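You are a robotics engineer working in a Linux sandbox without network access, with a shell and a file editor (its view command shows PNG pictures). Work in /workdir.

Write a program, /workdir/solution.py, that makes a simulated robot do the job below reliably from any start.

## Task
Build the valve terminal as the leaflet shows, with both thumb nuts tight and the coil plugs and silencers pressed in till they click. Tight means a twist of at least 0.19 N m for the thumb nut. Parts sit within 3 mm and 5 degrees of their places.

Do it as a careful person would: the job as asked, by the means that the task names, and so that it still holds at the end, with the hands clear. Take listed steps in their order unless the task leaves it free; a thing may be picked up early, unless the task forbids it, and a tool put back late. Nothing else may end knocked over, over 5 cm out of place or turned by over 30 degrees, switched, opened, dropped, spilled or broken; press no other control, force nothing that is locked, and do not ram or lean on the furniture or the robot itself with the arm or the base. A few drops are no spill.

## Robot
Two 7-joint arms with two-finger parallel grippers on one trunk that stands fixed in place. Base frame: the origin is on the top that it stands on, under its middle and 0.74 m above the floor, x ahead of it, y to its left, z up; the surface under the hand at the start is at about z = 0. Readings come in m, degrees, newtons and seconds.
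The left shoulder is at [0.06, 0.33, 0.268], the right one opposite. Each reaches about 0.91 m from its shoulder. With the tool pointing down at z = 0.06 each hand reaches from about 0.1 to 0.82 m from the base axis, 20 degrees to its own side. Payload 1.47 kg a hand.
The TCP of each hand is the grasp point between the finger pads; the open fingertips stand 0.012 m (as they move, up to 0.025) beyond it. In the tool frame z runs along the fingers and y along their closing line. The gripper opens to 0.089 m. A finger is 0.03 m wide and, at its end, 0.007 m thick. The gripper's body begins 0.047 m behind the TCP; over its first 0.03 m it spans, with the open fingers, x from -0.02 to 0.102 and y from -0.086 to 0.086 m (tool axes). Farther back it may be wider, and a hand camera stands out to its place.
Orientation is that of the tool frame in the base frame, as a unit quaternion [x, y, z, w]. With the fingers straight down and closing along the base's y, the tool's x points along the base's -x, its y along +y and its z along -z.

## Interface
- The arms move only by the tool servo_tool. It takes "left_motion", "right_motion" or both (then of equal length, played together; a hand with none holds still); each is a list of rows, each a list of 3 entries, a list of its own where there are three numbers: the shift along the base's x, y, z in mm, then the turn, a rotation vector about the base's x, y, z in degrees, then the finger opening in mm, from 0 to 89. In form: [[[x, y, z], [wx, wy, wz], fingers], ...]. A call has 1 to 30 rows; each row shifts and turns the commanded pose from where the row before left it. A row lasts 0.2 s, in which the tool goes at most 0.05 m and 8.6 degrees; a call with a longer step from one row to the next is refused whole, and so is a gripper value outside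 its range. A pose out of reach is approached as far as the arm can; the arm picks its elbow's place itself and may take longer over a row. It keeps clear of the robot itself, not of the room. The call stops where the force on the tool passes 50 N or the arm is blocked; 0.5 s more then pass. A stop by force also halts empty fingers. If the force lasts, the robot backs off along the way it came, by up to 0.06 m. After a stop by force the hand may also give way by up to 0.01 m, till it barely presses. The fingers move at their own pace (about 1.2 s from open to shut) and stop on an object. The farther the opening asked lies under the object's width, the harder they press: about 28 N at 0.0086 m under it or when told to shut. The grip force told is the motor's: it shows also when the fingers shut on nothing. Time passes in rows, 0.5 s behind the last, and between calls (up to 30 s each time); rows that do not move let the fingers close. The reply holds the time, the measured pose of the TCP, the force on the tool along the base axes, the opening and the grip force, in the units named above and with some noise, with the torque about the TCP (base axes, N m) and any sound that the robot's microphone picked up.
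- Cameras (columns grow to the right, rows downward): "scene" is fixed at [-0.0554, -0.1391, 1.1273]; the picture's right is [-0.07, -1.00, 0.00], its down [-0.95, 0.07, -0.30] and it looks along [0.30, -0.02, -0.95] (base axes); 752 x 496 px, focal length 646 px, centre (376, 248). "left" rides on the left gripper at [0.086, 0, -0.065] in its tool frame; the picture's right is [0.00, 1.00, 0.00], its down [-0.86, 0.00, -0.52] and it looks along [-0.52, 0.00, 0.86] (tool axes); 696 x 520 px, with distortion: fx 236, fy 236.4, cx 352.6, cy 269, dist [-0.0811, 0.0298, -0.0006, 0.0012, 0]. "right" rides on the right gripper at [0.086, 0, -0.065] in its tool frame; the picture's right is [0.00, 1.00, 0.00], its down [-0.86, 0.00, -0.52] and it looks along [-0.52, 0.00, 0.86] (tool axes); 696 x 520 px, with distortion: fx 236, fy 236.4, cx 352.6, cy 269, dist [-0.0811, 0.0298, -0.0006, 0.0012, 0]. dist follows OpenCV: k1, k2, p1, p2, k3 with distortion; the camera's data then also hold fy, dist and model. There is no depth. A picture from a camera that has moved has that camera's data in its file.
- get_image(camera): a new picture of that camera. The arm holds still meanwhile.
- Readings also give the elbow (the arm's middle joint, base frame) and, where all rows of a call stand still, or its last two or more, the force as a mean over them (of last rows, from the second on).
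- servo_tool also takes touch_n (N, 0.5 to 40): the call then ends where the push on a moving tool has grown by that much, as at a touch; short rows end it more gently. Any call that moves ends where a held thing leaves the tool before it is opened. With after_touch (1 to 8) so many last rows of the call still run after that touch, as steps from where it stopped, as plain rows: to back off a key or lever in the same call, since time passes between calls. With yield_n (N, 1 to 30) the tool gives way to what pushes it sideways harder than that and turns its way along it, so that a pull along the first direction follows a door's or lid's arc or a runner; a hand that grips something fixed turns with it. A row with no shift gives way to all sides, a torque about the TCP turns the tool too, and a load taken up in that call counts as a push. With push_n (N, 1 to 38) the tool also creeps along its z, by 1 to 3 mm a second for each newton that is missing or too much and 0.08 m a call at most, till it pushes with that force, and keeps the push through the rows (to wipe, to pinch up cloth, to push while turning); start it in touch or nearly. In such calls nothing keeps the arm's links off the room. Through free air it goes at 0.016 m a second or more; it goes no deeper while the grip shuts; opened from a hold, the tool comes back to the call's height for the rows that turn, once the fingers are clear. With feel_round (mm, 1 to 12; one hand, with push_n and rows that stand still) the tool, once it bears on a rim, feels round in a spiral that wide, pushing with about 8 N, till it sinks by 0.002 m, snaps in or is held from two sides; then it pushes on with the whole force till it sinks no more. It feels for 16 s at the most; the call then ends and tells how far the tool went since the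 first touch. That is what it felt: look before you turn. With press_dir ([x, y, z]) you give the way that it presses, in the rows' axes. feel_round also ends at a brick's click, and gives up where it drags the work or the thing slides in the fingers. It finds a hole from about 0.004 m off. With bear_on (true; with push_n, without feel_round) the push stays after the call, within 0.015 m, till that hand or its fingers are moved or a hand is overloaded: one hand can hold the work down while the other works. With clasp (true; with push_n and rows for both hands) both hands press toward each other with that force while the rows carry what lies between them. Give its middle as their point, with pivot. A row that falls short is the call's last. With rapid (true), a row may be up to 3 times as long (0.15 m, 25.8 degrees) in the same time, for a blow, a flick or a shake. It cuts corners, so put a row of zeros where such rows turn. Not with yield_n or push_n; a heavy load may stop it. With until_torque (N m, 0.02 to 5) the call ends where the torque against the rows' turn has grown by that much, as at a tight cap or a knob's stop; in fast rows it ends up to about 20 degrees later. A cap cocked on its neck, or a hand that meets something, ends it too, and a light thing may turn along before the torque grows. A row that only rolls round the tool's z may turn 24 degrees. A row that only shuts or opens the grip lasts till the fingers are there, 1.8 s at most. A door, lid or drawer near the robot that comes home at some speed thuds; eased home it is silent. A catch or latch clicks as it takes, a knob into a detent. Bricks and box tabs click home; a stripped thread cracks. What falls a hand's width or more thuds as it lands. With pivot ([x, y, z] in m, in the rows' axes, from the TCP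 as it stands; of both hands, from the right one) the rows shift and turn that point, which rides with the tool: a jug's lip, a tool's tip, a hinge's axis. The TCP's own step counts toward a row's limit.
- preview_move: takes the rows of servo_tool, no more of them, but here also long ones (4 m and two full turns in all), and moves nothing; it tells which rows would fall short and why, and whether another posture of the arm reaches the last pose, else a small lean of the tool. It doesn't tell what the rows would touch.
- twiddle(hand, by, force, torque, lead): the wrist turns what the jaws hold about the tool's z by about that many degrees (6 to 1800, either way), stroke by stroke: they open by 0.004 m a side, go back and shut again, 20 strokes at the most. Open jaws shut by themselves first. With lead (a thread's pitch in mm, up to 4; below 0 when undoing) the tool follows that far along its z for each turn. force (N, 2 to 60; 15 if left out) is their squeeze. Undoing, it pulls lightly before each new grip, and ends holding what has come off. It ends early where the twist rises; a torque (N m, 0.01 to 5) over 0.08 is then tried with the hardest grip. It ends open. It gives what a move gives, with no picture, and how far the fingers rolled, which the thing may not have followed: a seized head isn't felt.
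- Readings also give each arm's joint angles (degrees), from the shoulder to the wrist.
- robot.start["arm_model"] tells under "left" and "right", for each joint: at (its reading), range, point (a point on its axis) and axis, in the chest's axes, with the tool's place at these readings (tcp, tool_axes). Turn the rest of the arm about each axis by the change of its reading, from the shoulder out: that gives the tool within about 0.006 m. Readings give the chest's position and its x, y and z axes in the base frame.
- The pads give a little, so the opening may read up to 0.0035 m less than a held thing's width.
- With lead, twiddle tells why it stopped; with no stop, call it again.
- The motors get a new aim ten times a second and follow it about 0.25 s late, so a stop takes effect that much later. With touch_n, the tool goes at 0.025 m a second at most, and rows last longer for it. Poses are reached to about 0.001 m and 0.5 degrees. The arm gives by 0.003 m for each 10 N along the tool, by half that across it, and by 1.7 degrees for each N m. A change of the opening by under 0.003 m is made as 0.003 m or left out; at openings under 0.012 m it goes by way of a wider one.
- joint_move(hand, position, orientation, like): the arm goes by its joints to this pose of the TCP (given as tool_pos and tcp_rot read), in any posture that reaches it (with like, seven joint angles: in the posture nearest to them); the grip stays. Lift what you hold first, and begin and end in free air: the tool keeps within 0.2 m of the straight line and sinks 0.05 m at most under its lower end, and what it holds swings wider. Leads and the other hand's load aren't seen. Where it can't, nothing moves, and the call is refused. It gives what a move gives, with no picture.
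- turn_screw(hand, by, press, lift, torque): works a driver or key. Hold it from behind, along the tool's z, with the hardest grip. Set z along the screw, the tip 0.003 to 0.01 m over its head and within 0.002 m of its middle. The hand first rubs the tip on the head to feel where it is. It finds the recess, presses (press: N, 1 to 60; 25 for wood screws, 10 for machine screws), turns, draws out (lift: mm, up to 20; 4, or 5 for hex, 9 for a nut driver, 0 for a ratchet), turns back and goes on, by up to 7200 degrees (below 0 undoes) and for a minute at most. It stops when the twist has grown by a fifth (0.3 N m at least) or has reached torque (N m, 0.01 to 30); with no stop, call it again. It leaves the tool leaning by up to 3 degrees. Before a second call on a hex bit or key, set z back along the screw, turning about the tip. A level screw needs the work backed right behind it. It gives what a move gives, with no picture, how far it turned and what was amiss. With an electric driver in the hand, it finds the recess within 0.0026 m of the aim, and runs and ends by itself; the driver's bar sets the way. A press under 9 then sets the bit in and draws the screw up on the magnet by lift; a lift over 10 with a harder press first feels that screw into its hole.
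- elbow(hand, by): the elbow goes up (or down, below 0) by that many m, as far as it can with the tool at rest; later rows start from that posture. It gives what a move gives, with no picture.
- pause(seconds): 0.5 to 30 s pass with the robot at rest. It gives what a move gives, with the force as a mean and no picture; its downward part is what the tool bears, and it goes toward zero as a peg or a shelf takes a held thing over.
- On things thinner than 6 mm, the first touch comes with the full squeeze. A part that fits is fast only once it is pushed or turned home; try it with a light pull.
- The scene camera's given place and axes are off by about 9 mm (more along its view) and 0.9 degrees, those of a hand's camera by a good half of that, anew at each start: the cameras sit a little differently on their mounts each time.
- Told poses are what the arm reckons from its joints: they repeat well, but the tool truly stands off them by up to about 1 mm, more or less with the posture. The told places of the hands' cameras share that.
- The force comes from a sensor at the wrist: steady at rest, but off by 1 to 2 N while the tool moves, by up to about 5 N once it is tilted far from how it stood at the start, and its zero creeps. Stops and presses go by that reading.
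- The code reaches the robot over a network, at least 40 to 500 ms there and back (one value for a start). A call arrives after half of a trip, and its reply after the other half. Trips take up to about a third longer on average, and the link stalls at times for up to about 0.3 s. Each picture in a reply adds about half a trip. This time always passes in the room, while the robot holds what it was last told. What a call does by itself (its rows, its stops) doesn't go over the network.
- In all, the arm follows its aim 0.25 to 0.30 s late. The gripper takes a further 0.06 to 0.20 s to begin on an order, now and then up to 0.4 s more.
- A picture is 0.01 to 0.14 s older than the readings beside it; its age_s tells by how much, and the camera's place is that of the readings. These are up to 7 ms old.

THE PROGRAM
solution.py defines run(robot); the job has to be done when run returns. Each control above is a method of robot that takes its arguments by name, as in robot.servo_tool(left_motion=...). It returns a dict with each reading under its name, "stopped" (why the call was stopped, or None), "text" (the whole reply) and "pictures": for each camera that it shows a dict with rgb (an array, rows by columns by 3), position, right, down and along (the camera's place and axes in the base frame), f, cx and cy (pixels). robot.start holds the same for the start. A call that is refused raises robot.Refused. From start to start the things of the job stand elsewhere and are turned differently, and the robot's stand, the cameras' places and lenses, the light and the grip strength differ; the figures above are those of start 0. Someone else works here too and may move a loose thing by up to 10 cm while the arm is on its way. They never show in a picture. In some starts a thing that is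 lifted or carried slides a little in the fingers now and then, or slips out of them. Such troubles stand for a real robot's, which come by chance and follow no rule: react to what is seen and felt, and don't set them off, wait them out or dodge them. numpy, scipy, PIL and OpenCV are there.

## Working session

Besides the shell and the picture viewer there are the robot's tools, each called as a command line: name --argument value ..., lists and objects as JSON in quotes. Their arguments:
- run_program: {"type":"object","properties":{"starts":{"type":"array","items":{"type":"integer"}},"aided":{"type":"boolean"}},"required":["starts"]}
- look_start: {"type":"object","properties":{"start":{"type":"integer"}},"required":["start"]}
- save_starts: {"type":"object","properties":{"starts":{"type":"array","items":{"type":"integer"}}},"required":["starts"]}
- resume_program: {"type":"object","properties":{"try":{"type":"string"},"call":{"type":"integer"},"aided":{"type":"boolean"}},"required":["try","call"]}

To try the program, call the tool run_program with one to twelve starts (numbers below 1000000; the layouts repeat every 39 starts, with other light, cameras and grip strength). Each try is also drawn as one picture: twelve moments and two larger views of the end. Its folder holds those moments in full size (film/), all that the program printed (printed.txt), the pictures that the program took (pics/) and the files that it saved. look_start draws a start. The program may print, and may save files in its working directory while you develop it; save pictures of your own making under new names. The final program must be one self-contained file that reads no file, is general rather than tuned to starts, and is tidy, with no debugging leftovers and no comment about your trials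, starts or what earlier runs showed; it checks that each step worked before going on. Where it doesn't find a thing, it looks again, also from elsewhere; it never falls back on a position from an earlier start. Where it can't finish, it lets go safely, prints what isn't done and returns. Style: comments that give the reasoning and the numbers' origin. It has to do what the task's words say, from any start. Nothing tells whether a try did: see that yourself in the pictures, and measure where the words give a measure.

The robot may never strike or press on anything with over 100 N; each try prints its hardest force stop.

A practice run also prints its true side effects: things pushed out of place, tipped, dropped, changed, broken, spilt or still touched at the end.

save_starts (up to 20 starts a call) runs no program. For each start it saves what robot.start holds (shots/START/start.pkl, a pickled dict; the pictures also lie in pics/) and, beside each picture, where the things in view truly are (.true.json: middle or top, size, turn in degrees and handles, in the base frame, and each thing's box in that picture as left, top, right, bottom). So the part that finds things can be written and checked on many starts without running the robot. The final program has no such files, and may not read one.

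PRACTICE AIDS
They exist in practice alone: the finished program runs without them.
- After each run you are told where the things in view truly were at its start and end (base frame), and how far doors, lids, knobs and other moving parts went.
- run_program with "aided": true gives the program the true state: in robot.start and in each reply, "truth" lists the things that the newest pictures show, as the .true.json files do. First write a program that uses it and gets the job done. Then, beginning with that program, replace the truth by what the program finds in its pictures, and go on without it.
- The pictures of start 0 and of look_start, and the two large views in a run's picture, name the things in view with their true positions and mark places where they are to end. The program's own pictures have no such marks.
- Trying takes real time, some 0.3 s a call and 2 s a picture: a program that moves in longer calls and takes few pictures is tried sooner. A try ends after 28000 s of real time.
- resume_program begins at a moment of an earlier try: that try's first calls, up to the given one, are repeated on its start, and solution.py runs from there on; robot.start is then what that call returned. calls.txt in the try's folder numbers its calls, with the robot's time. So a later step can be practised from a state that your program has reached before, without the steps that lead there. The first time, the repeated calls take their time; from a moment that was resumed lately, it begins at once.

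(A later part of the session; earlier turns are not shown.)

View /workdir/v/arm.png

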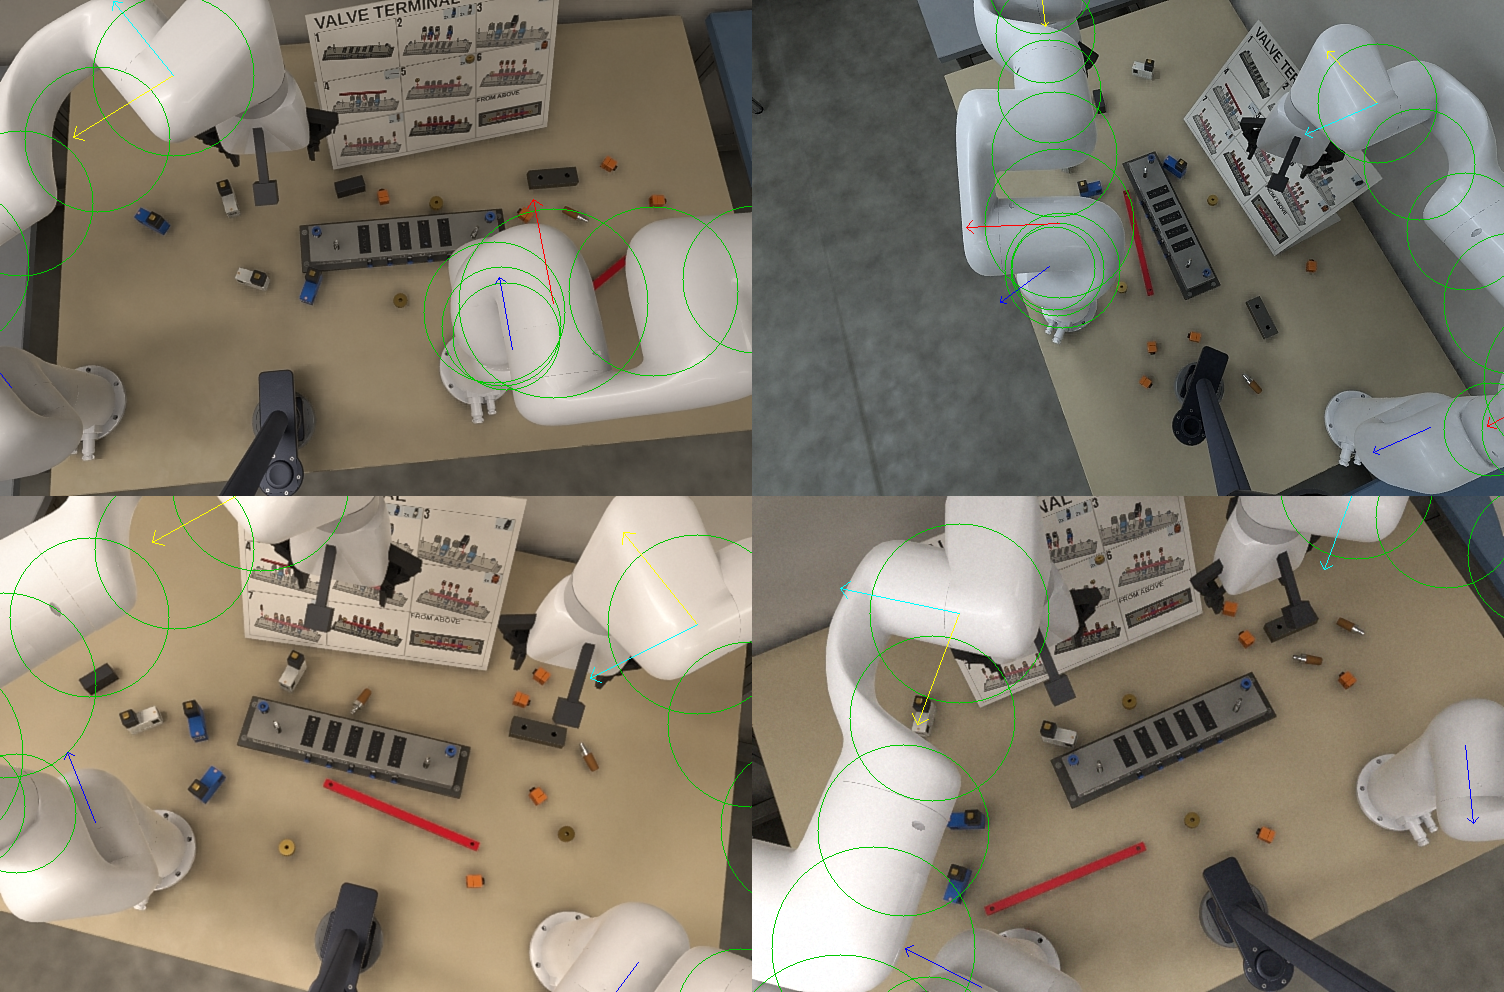

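```bash
cd /workdir; wc -l src/*.py; cat src/50_motion.py
```

```text
    91 src/00_head.py
   200 src/10_shapes.py
    62 src/20_parts.py
   152 src/30_robot.py
   150 src/40_vision.py
   133 src/45_evidence.py
   273 src/50_motion.py
   112 src/55_grasps.py
   247 src/60_plans.py
    85 src/65_manifold.py
   158 src/68_reading.py
   265 src/70_lookout.py
   189 src/80_handling.py
   337 src/90_job.py
  2454 total
# ---------------------------------------------------------------- moving an arm

FLOOR = 70.0  # hands travel above the tallest loose part (59), since parts may have been moved unseen
HOP = np.array([40, 30, 40, 35, 50, 45, 100])  # the longest joint move, joint by joint: a short one needs no detour
STRAIGHT_WRIST = 16.0  # bent less than this, a tool pose hardly tells one posture from another
PARKING = np.array([-80.0, -25, 0, 112, 0, 93, 0])  # folded and swung out to its own side, the hand 400 high
MARGIN = 10.0  # kept from all that is known while travelling
SWEEP = np.array([1, 1, 0.8, 0.8, 0.5, 0.5, 0.25])  # how much room each joint sweeps, against the first
NO_LOAD = np.zeros((0, 4))  # a load is the spheres of a held part, in the tool's frame
Posture = namedtuple("Posture", "joints cost")


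class Space:
    """The room that one arm has while the other stands still."""

    def __init__(self, arm, other, others_joints, solids):
        self.chain = arm.chain
        body = [(np.eye(4), solid) for solid in TRUNK + other.chain.column + other.solids(others_joints)]
        column = [(np.eye(4), solid) for solid in arm.chain.column]
        self.room, self.column, self.body = Obstacles(solids + body), Obstacles(column), Obstacles(body + column)
        self.guards = Obstacles((np.eye(4), each.chain.guard) for each in (arm, other))

    def for_hand(self, tools, spheres, floor=0.0):
        """The clearance of spheres that ride on the tool, for a stack of its poses."""
        placed = carry(tools, spheres)
        height = (placed[..., 2] - placed[..., 3]).min(-1) - floor
        guarded = self.guards.clearance(carry(tools, GUARDED))
        return np.min([self.room.clearance(placed), self.column.clearance(placed), guarded, height], 0)

    def for_links(self, joints):
        """The clearance of the arm itself, also from its own hand, for a stack of postures."""
        links, hand = self.chain.arm_spheres(joints), carry(self.chain.tool_poses(joints), HAND_HULL)
        own = length(links[:, :5, None, :3] - hand[:, None, :, :3]) - links[:, :5, None, 3] - hand[:, None, :, 3]
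        return np.min([self.room.clearance(links), self.column.clearance(links[:, 5:]) + 45, own.min((1, 2)),
                       (links[..., 2] - links[..., 3]).min(-1) - FLOOR / 2], 0)

    def for_travel(self, joints, spheres):
        return np.minimum(self.for_hand(self.chain.tool_poses(joints), spheres, FLOOR - MARGIN), self.for_links(joints))

    def ways_up(self, tool, hand, load, part=()):
        """The nearest poses in free air that straight moves from this one get to: the plumb one, then slanting ones.

        They are open to the loaded hand, and also to the empty one while the part's posed solids stay behind.
        """
        slants = [Z + 0.8 * turn(angle * Z)[:3, 0] for angle in range(0, 360, 45)]
        backward = [tool[:3, 2] / tool[2, 2]] if -0.6 < tool[2, 2] < -0.4 else []  # from under an overhang, along the fingers
        both, behind = np.vstack([hand, load]), Obstacles(part)
        for way in [Z] + sorted(slants, key=lambda slant: slant @ tool[:3, 2]) + backward:
            tools = np.array([shift(*(rise * way)) @ tool for rise in range(0, 130, 5)])
            room = self.for_hand(tools, hand)
            if way is not Z:
                room = np.minimum(self.for_hand(tools, both), behind.clearance(carry(tools, hand)))
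            free = (np.minimum.accumulate(room) > 0.4) & (self.for_hand(tools, both, FLOOR - MARGIN) > MARGIN + 2)
            if free.any():
                yield tools[free.argmax()]

    def route(self, start, goal, spheres, barred, leeway):
        """Postures to pass by straight joint moves, or None: a tree of such moves grows from either end till the two meet.

        The tool strays no farther than the leeway from the box that its two ends span.
        """
        ends = np.array([start, goal])
        tight, places = self.for_travel(ends, spheres) - 1.5, self.chain.tool_poses(ends)[:, :3, 3]

        def near(postures):
            return (np.abs(self.chain.tool_poses(postures)[:, :3, 3] - places.mean(0)) < np.ptp(places, axis=0) / 2 + leeway).all(1)

        def advance(here, there):
            """The posture to which a straight move gets: there itself, or one well short of what is in the way."""
            line = np.linspace(here, there, int(np.abs(there - here).max() / 2.5) + 2)
            margins = (tight + 0.1 * length(line[:, None] - ends)).min(1).clip(None, MARGIN)  # an end may be nearer to something
            free = (self.for_travel(line, spheres) > margins) & near(line) & (length(line[:, None] - barred) > 12).all(1)
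            return there if free.all() else line[max(free.argmin() - 4, 0)]

        def grow(tree, target):
            """Adds a node, which is the way to it from the root, as near to the target as a move from the nearest one gets."""
            way = min(tree, key=lambda way: length((way[-1] - target) * SWEEP))
            tree.append(way + [advance(way[-1], target)])
            return tree[-1][-1]

        outward, homeward = [[start]], [[goal]]
        detours = (posture for postures in self._detours(ends, spheres) for posture in postures[near(postures)])
        turns = itertools.cycle([(outward, homeward), (homeward, outward)])
        for target, (first, second) in zip(itertools.chain([goal], detours), turns):
            reached = grow(first, target)
            if grow(second, reached) is reached:
                break
        else:
            return None
        path = outward[-1] + homeward[-1][-2::-1]
        for _ in range(2):  # corners are cut from the start on, then from the goal back
            stops = [stop for a, b in zip(path, path[1:]) for stop in (a, (a + b) / 2)] + path[-1:]
            path = stops[:1]
            while len(stops) > 1:
                ahead = next((k for k in range(len(stops) - 1, 1, -1) if advance(stops[0], stops[k]) is stops[k]), 1)
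                stops = stops[ahead:]
                path.insert(0, stops[0])
        return path[1:]

    def _detours(self, ends, spheres):
        """Stacks of free postures to head for: over the tool's straight line, then upright ones, then scattered round these."""
        chain, chance = self.chain, np.random.default_rng(0)
        tools, shares, boldness = chain.tool_poses(ends), chance.random((150, 1)), np.linspace(0.1, 1, 150)[:, None]
        between = ends[0] + shares * (ends[1] - ends[0]) + boldness * chance.normal(0, 25, (150, 7))
        targets = chain.tool_poses(between)
        on_line = tools[0, :3, 3] + shares * (tools[1] - tools[0])[:3, 3]
        targets[:, :3, 3] = on_line + 50 * Z + boldness * chance.normal(0, 60, (150, 3))
        upright = [[swing, shoulder, 0, elbow, 0, 180 - shoulder - elbow, roll] for swing in range(-175, 176, 25)
                   for shoulder, elbow in ((-45, 140), (-35, 130), (-35, 105), (-15, 112), (-10, 85), (10, 95))
                   for roll in np.linspace(*ends[:, 6], 3)]
        plain = np.vstack([chain.solve(raised(tools, height), ends, 12)[0] for height in (50, 110, 200)] + [upright])
        plain = plain[np.argsort(length((plain[:, None] - ends) * SWEEP).sum(1))]
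        scattered = np.where(chance.random((900, 1)) < 0.5, chance.choice(ends, 900), chance.choice(plain, 900))
        for postures in chain.solve(targets, between, 6)[0], plain[:60], scattered + chance.normal(0, 30, scattered.shape):
            # With the elbow folded or the shoulder bent further than this, the robot fears for itself.
            postures = postures[(chain.slack(postures) > 3) & (postures[:, 5] > STRAIGHT_WRIST)
                                & (postures[:, 3] < 160) & (np.abs(postures[:, 1]) < 70)]
            yield postures[self.for_travel(postures, spheres) > MARGIN + 8] if len(postures) else postures


class Arm:
    """One arm with its gripper and camera: what it last reported, and its plain moves."""

    def __init__(self, rig, side):
        self.rig, self.side, self.readings = rig, side, {}
        start = rig.robot.start
        self.chain = Chain(start["arm_model"][side], frame(*start["chest axes"], 1000 * np.array(start["chest position"])))
        self.note(start)
        self.camera = Camera(start["pictures"][side], self.tool)
        self.aim, self.asked = self.tool, WIDEST  # rows go on from what was commanded, not from what was reached
        self.load = NO_LOAD
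        self.parking = PARKING
        self.shunned = np.zeros((0, 7))  # postures that the robot would not go to

    def note(self, reply):
        """Takes in a reply's readings; a picture's reply has none."""
        self.readings.update(reply)
        self.joints, position, quaternion, self.force, width = (
            np.array(self.readings[f"{self.side}_{name}"], float)
            for name in ("joint angles", "tool_pos", "tcp_rot", "ft_force", "grip_width"))
        self.opening, self.tool = 1000 * float(width), shift(*(1000 * position))
        self.tool[:3, :3] = Rotation.from_quat(quaternion).as_matrix()

    @property
    def parked(self):
        return np.abs(self.joints - self.parking).max() < 15

    def solids(self, joints):
        """Rods round the arm and its hand in a posture, with the 40 mm that the robot keeps between its arms."""
        hand = carry(self.chain.tool_poses(joints[None])[0], HAND_HULL)
        spheres = np.vstack([self.chain.arm_spheres(joints[None])[0], hand]) + (0, 0, 0, 40)
        x, y, z = self.chain.shoulder
        return [rod(x, y, 133, (z - 75, z + 75))] + [rod(x, y, r, (z - 0.8 * r, z + 0.8 * r)) for x, y, z, r in spheres]

    def choose_parking(self, space):
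        """Swings the folded arm, in thought, from where it is towards its parking for as long as the room allows."""
        postures = np.linspace(np.r_[self.joints[0], PARKING[1:]], PARKING, 20)
        room = np.minimum.accumulate(space.for_travel(postures, hand_spheres(WIDEST)).clip(None, 25))
        self.parking = postures[room >= room[0]][-1]

    def view_of(self, reply):
        return View(self.camera, reply["pictures"][self.side], self.opening)

    def look(self):
        return self.view_of(self.rig.call("get_image", camera=self.side))

    def servo(self, goal=None, pace=25.0, rest=0, **options):
        """Moves the tool in a straight line by rows of pace mm, then rests for some rows; tells why it stopped early."""
        goal = self.aim if goal is None else goal
        step = difference(self.aim, goal)
        count = int(np.ceil(max(length(step[:3]) / pace, length(step[3:]) / 6, not rest)))
        rows = [[(step[:3] / count).tolist(), (step[3:] / count).tolist(), self.asked] for _ in range(count)]
        rows += [[[0, 0, 0], [0, 0, 0], self.asked]] * rest
        for first in range(0, len(rows), 30):
            stopped = self.rig.call("servo_tool", **{self.side + "_motion": rows[first:first + 30]}, **options)["stopped"]
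            if stopped:
                break
        miss = difference(self.tool, goal)
        fell_short = length(miss[:3]) > 12 or length(miss[3:]) > 4
        if stopped and "touch_n" in options:  # the commanded pose stays on the rows' line
            self.aim = moved(goal, -step * np.clip(miss[:3] @ step[:3] / max(step[:3] @ step[:3], 1e-9), 0, 1))
        else:
            self.aim = self.tool if stopped or fell_short or "push_n" in options else goal
        return stopped or ("out of reach" if fell_short and "push_n" not in options else None)

    def relax(self, unloaded):
        """Gives way to what pushes on the tool, so that nothing springs when the fingers open."""
        for _ in range(2):  # the arm gives by 0.15 mm a newton across the tool, and by twice that along it
            push, along = self.force - unloaded, self.tool[:3, 2]
            self.servo(shift(*(0.15 * (push + (push @ along) * along))) @ self.aim, rest=2)
        self.aim = self.tool

    def go(self, goal, **options):
        """A straight move on which nothing is to be met."""
        if stopped := self.servo(goal, **options):
            raise Setback(f"the hand did not get through ({stopped.split(';')[0]})")

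    def grip(self, opening):
        self.asked = float(np.clip(opening, 0, WIDEST))
        self.servo()

    def travel(self, joints, space):
        """Goes to a posture by joint moves; a move that the robot refuses is planned round.

        A load stays low and near the straight way if it can, so that it does not fall far should it slip.
        """
        spheres, barred = np.vstack([hand_spheres(self.opening), self.load]), np.zeros((0, 7))
        if carry(self.tool, spheres)[:, 2].min() < FLOOR / 2:  # a joint move may sink on its way
            raise Setback("the hand is not in free air")
        for _ in range(4):
            start, leeways = self.joints, (70, 150, np.inf) if len(self.load) else (np.inf,)
            vias = next(filter(None, (space.route(start, joints, spheres, barred, leeway) for leeway in leeways)), None)
            if not vias:
                raise Setback("no free way for the arm")
            try:
                for via in vias:
                    for hop in np.linspace(start, via, int(np.ceil((np.abs(via - start) / HOP).max())) + 1)[1:]:
                        if not self._jump(hop):
                            raise Setback("the arm was stopped on its way")
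                    start = via
                return
            except self.rig.robot.Refused:
                barred = np.vstack([barred, (hop + self.joints) / 2])
        self.shunned = np.vstack([self.shunned, joints])
        raise Setback("the robot refuses the way")

    def _jump(self, joints):
        goal = self.chain.tool_poses(joints[None])[0]
        reply = self.rig.call("joint_move", hand=self.side, position=(goal[:3, 3] / 1000).tolist(), like=joints.tolist(),
                              orientation=Rotation.from_matrix(goal[:3, :3]).as_quat().tolist())
        self.aim = self.tool if reply["stopped"] else goal
        return not reply["stopped"]

    def reach(self, targets, space):
        """The easiest posture from which the tool passes through the targets, or None."""
        joints = self.chain.postures(targets[0])
        first, cost = joints, np.zeros(len(joints))
        for target in targets:
            if len(joints):
                joints, arrived = self.chain.solve(target, joints, 8)
                room, spare = space.for_links(joints), self.chain.slack(joints)
                # The servo moves the elbow a little on its own, so postures with room to spare are better.
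                cramps = [30 - spare, 35 - room, 30 - joints[:, 5], joints[:, 3] - 165, np.abs(joints[:, 1]) - 70]
                cost = cost + np.maximum(0, cramps).sum(0) / len(targets)
                within = self.chain.slack(joints - 7 * np.eye(7)[3]) > 8  # close to its column an elbow needs all of its range
                good = arrived & within & (room > MARGIN) & (joints[:, 5] > STRAIGHT_WRIST)
                first, joints, cost = first[good], joints[good], cost[good]
        if not len(joints):
            return None
        # The servo favours an upright elbow; a wrist that is rolled far takes a wide swing to get to.
        cost = cost + 0.25 * np.abs(self.chain.elbow_lean(first)) + 0.01 * length(first - self.joints)
        cost = cost + 0.1 * np.maximum(0, np.abs(first[:, [2, 4]]) - 60).sum(1)
        cost = cost + 50 * (length((first[:, None] - self.shunned)[..., :6]) < 20).sum(1)  # however the hand is rolled
        return Posture(first[cost.argmin()], cost.min())


class Rig:
    """The robot with both arms."""

    def __init__(self, robot):
        self.robot = robot
        self.arms = [Arm(self, "left"), Arm(self, "right")]
        self.heard = ""

    def call(self, control, **arguments):
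        reply = getattr(self.robot, control)(**arguments)
        for arm in self.arms:
            arm.note(reply)
        self.heard += str(reply.get("heard") or "")
        return reply

    def other(self, arm):
        return self.arms[arm is self.arms[0]]
```

```bash
cd /workdir; cat src/30_robot.py; cat dev/t99.py; cat dev/t100.py
```

```text
# ---------------------------------------------------------------- the robot's body

DOWN = np.diag([-1.0, 1.0, -1.0, 1.0])  # fingers down, the camera on the robot's side
WIDEST = 89.0
FINGER_HALF = 15.0


def tip_reach(opening):
    """How far the fingertips stand beyond the TCP: they swing on 55 mm links, 12 mm out when open, 25 at most."""
    return np.sqrt(55.0 ** 2 - (opening / 2 - 9.0) ** 2) - 29.8


def finger_solids(opening):
    """Both fingers with their knuckles in the tool frame, each with the sphere size that models it."""
    tip, inner = tip_reach(opening), opening / 2
    pieces = [(FINGER_HALF, 0, 7, -16, 0, 3.5), (FINGER_HALF + 1, 0, 13, -42, -16, 6.5),
              (18, 0, 20, -60, -40, 10), (12, 15, 50, -76, -52, 12)]
    return [(box((-wide, wide), (side * (inner + near), side * (inner + far)), (tip + back, tip + front)), radius)
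            for side in (-1, 1) for wide, near, far, back, front, radius in pieces]


def hand_in_view(tool, opening, grown):
    """The posed solids of a hand that its own camera sees."""
    solids = [solid for solid, _ in finger_solids(opening)] + [box((-26, 26), (-90, 90), (-100, -40))]
    return [(tool, solid._replace(half=solid.half + grown)) for solid in solids]


# The gripper's body and wrist, its camera with the stalk, and the box on its other side.
HAND_BODY = np.vstack([
    spheres_in(box((-24, 24), (-58, 58), (-100, -47)), 22), spheres_in(box((-35, 35), (-52, 52), (-160, -90)), 35),
    spheres_in(rod(0, 0, 44, (-280, -130)), 44), spheres_in(box((68, 106), (-19, 19), (-88, -47)), 15),
    [[45, 0, -115, 14], [65, 0, -100, 14]], spheres_in(box((-62, -28), (-24, 24), (-124, -74)), 14)])


HAND_HULL = np.array([[0, 0, -10, 62], [0, 0, -95, 75], [86, 0, -68, 34]], float)  # all of it, roughly
# The robot refuses to bring these spheres within 70 of a shoulder column's axis, as preview_move tells.
GUARDED = np.array([[0, 0, -13, 40], [0, 0, -85, 71], [82, 0, -89, 28]], float)


@functools.lru_cache
def hand_spheres(opening):
    corners = [(x, side * (opening / 2 + y), tip_reach(opening), 0)
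               for x in (-FINGER_HALF, FINGER_HALF) for side in (-1, 1) for y in (0, 7)]
    return np.vstack([spheres_in(solid, radius) for solid, radius in finger_solids(opening)] + [corners, HAND_BODY])


# The trunk: its round foot and neck, the plate on them with a flange at its rear, and the room that its leaning mast takes up.
TRUNK = [rod(0, 0, 50, (0, 62)), rod(0, 0, 35, (62, 91)), box((-112, 72), (-28, 28), (91, 108)), rod(-78, 0, 40, (100, 122)),
         box((-75, 15), (-25, 25), (108, 260)), box((-330, -25), (-45, 45), (260, 900))]


class Chain:
    """One arm's kinematics, from the model that the robot tells."""

    def __init__(self, model, chest):
        self.rest = np.array(model["at"])
        self.low, self.high = np.array(model["range"]).T
        self.points = apply(chest, 1000 * np.array(model["point"]))
        self.axes = unit(np.array(model["axis"]) @ chest[:3, :3].T)
        self.tool = chest @ frame(*model["tool_axes"], 1000 * np.array(model["tcp"]))
        self.cross = np.cross(np.eye(3), self.axes[:, None])
        self.shoulder = self.points[0]
        x, y, z = self.shoulder
        self.column = [rod(x, y, 66, (0, 16)), rod(x, y, 54, (0, z)), rod(x, y, 72, (z - 55, z + 55)),
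                       box((x - 115, x), (y - 25, y + 25), (0, 50))]
        self.guard = rod(x, y, 70, (55, z))

    def links(self, joints):
        """How each of the seven links has moved from its told rest, for a stack of postures."""
        angle = np.radians(joints - self.rest)[..., None, None]
        each = np.zeros(joints.shape + (4, 4))
        each[..., :3, :3] = np.eye(3) + np.sin(angle) * self.cross + (1 - np.cos(angle)) * (self.cross @ self.cross)
        each[..., :3, 3] = self.points - (each[..., :3, :3] @ self.points[..., None])[..., 0]
        each[..., 3, 3] = 1
        for k in range(1, 7):
            each[:, k] = each[:, k - 1] @ each[:, k]
        return each

    def joint_places(self, links):
        return (links[..., :3, :3] @ self.points[..., None])[..., 0] + links[..., :3, 3]

    def tool_poses(self, joints):
        return self.links(joints)[:, 6] @ self.tool

    def solve(self, targets, joints, steps, easing=0):
        """Damped least squares from a stack of postures; also tells which of them got there.

        In the first few steps, as many as easing says, the elbow swings to take joints away from their ends.
        """
        lever = 250.0  # mm that count as much as a radian
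        for step in range(steps + 1):
            links = self.links(joints)
            tool = links[:, 6] @ self.tool
            error = difference(tool, np.broadcast_to(targets, tool.shape))
            arrived = (length(error[:, :3]) < 0.3) & (length(error[:, 3:]) < 0.1)
            if step == steps or (arrived.all() and step >= easing):
                return joints, arrived
            error[:, 3:] = np.radians(error[:, 3:]) * lever
            axes = (links[..., :3, :3] @ self.axes[..., None])[..., 0]
            slope = np.concatenate([np.cross(axes, tool[:, None, :3, 3] - self.joint_places(links)), axes * lever], -1)
            normal = np.swapaxes(slope, 1, 2) @ slope + 60.0 * np.eye(6)
            wish = 0.7 * np.radians(np.clip(joints, self.low + 30, self.high - 30) - joints)[..., None] * (step < easing)
            change = np.degrees(wish + slope @ np.linalg.solve(normal, error[..., None] - np.swapaxes(slope, 1, 2) @ wish))[..., 0]
            joints = joints + change * np.minimum(1, 35 / np.maximum(np.abs(change).max(1), 1e-9))[:, None]

    def postures(self, target):
        """Postures all round the elbow's circle that reach a pose."""
        way = target[:3, 3] - self.shoulder
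        bearing = np.degrees(np.arctan2(way[1], way[0]))
        sense = np.sign(self.axes[0, 2])  # the two arms count their roll joints in opposite senses
        seeds = np.array([[sense * (bearing + swing), -20 - 0.5 * abs(swing), -sense * swing, 135, roll, bend, 0.0]
                          for swing in (-85, -65, -45, -25, -10, 0, 10, 25, 45, 65, 85)
                          for roll, bend in ((-sense * swing, 70), (90, 60), (-90, 60), (180 + sense * swing, -30))])
        tools = self.tool_poses(seeds)
        flange = (self.links(seeds)[:, 6, :3, :3] @ self.axes[6] * tools[:, :3, 2]).sum(1)
        seeds[:, 6] = flange * np.degrees(np.arctan2(tools[:, :3, 1] @ target[:3, 0], tools[:, :3, 0] @ target[:3, 0]))
        joints, arrived = self.solve(target, seeds, 22)
        joints = joints[arrived]
        twin = joints.copy()  # the shoulder reaches the same place bent the other way
        twin[:, [0, 2]] += 180
        twin[:, 1] *= -1
        middle = (self.low + self.high) / 2
        joints = (np.vstack([joints, twin]) - middle + 180) % 360 - 180 + middle
        cramped = joints[np.abs(self.slack(joints)) < 25]
        if len(cramped):
            eased, arrived = self.solve(target, cramped, 12, easing=8)
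            joints = np.vstack([joints, eased[arrived]])
        return joints[self.slack(joints) > 0]

    def slack(self, joints):
        """How far the joint nearest to the end of its range is from it.

        With the upper arm rolled one way, the robot stops the folding forearm sooner, short of the shoulder's housing.
        """
        to_housing = 192.5 - 28 * np.sin(np.radians(joints[:, 2])) - joints[:, 3]
        return np.minimum(np.minimum(joints - self.low, self.high - joints).min(-1), to_housing)

    def elbow_lean(self, joints):
        """By how many degrees the arm's plane leans from the upright."""
        places = self.joint_places(self.links(joints))
        normal = unit(np.cross(places[:, 3] - self.shoulder, places[:, 5] - self.shoulder))
        return np.degrees(np.arcsin(normal[:, 2]))

    def arm_spheres(self, joints):
        """Spheres round the links, from the upper arm (first five) by the forearm to the wrist (last three)."""
        places = self.joint_places(self.links(joints))
        layout = [(1, 2, 0.45, 62), (1, 2, 0.7, 62), (2, 3, 0.0, 65), (2, 3, 1.0, 85), (3, 4, 0.25, 75),
                  (3, 4, 0.5, 65), (3, 4, 0.75, 65), (3, 4, 1.0, 72)]
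        return np.stack([np.column_stack([places[:, a] + part * (places[:, b] - places[:, a]), np.full(len(places), r)])
                         for a, b, part, r in layout], 1)


from t91 import *
import re
for run in ('030_start122','035_start34','038_start424'):
    rig,b=bench34(run,-1); print(run,'tent',load('/workdir/runs/'+run+'/tent.pkl')[:3,3].round(),heading(load('/workdir/runs/'+run+'/tent.pkl')))
    for l in open('/workdir/runs/'+run+'/log.txt'):
        if 'leant' in l:
            q=np.array([float(v) for v in re.search(r' q \[([^\]]*)\]',l).group(1).split()]); a=rig.arms[1]
            S=a.chain.arm_spheres(q[None])[0]
            print(q,[ (i,np.array([Obstacles([f]).clearance(s[None],200) for s in S]).round()) for i,f in enumerate(b.fixtures) if Obstacles([f]).clearance(S,200)<60])
            print(S.round())
            print(a.chain.joint_places(a.chain.links(q[None]))[0].round())
            break
from core import *
def bulges(ch,J):
    links=ch.links(J); P=ch.joint_places(links); A=(links[...,:3,:3]@ch.axes[...,None])[...,0]
    return P[0],A[0]
ims=[]
for s in eval(sys.argv[1]):
    st=load(f'/workdir/shots/{s}/start.pkl'); rig=Rig(Fake(st)); C=st['pictures']['scene']
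    im=np.ascontiguousarray(np.asarray(C['rgb'],np.uint8)[:,:,::-1]); R=np.array([C['right'],C['down'],C['along']]); o=1000*np.array(C['position'])
    def px(p): v=R@(p-o); return (int(C['cx']+C['f']*v[0]/v[2]),int(C['cy']+C['f']*v[1]/v[2])),v[2]
    for a in rig.arms:
        P,A=bulges(a.chain,a.joints[None])
        if s==0: print(a.side,a.joints,'\n',P.round(),'\n',A.round(2))
        for x in a.chain.arm_spheres(a.joints[None])[0]:
            c,z=px(x[:3])
            if z>50: cv2.circle(im,c,int(C['f']*x[3]/z),(0,200,0),1)
        if hasattr(a.chain,'bulges'):
          for x in a.chain.bulges(a.joints[None])[0]:
            c,z=px(x[:3])
            if z>50: cv2.circle(im,c,int(C['f']*x[3]/z),(255,0,255),1)
        for k,col in ((1,(255,0,0)),(3,(0,0,255)),(4,(0,255,255)),(5,(255,255,0))):
            cv2.arrowedLine(im,px(P[k])[0],px(P[k]+100*A[k])[0],col,1)
    ims.append(im)
cv2.imwrite('/workdir/v/arm.png',np.vstack([np.hstack(ims[i:i+2]) for i in range(0,len(ims),2)]))
```

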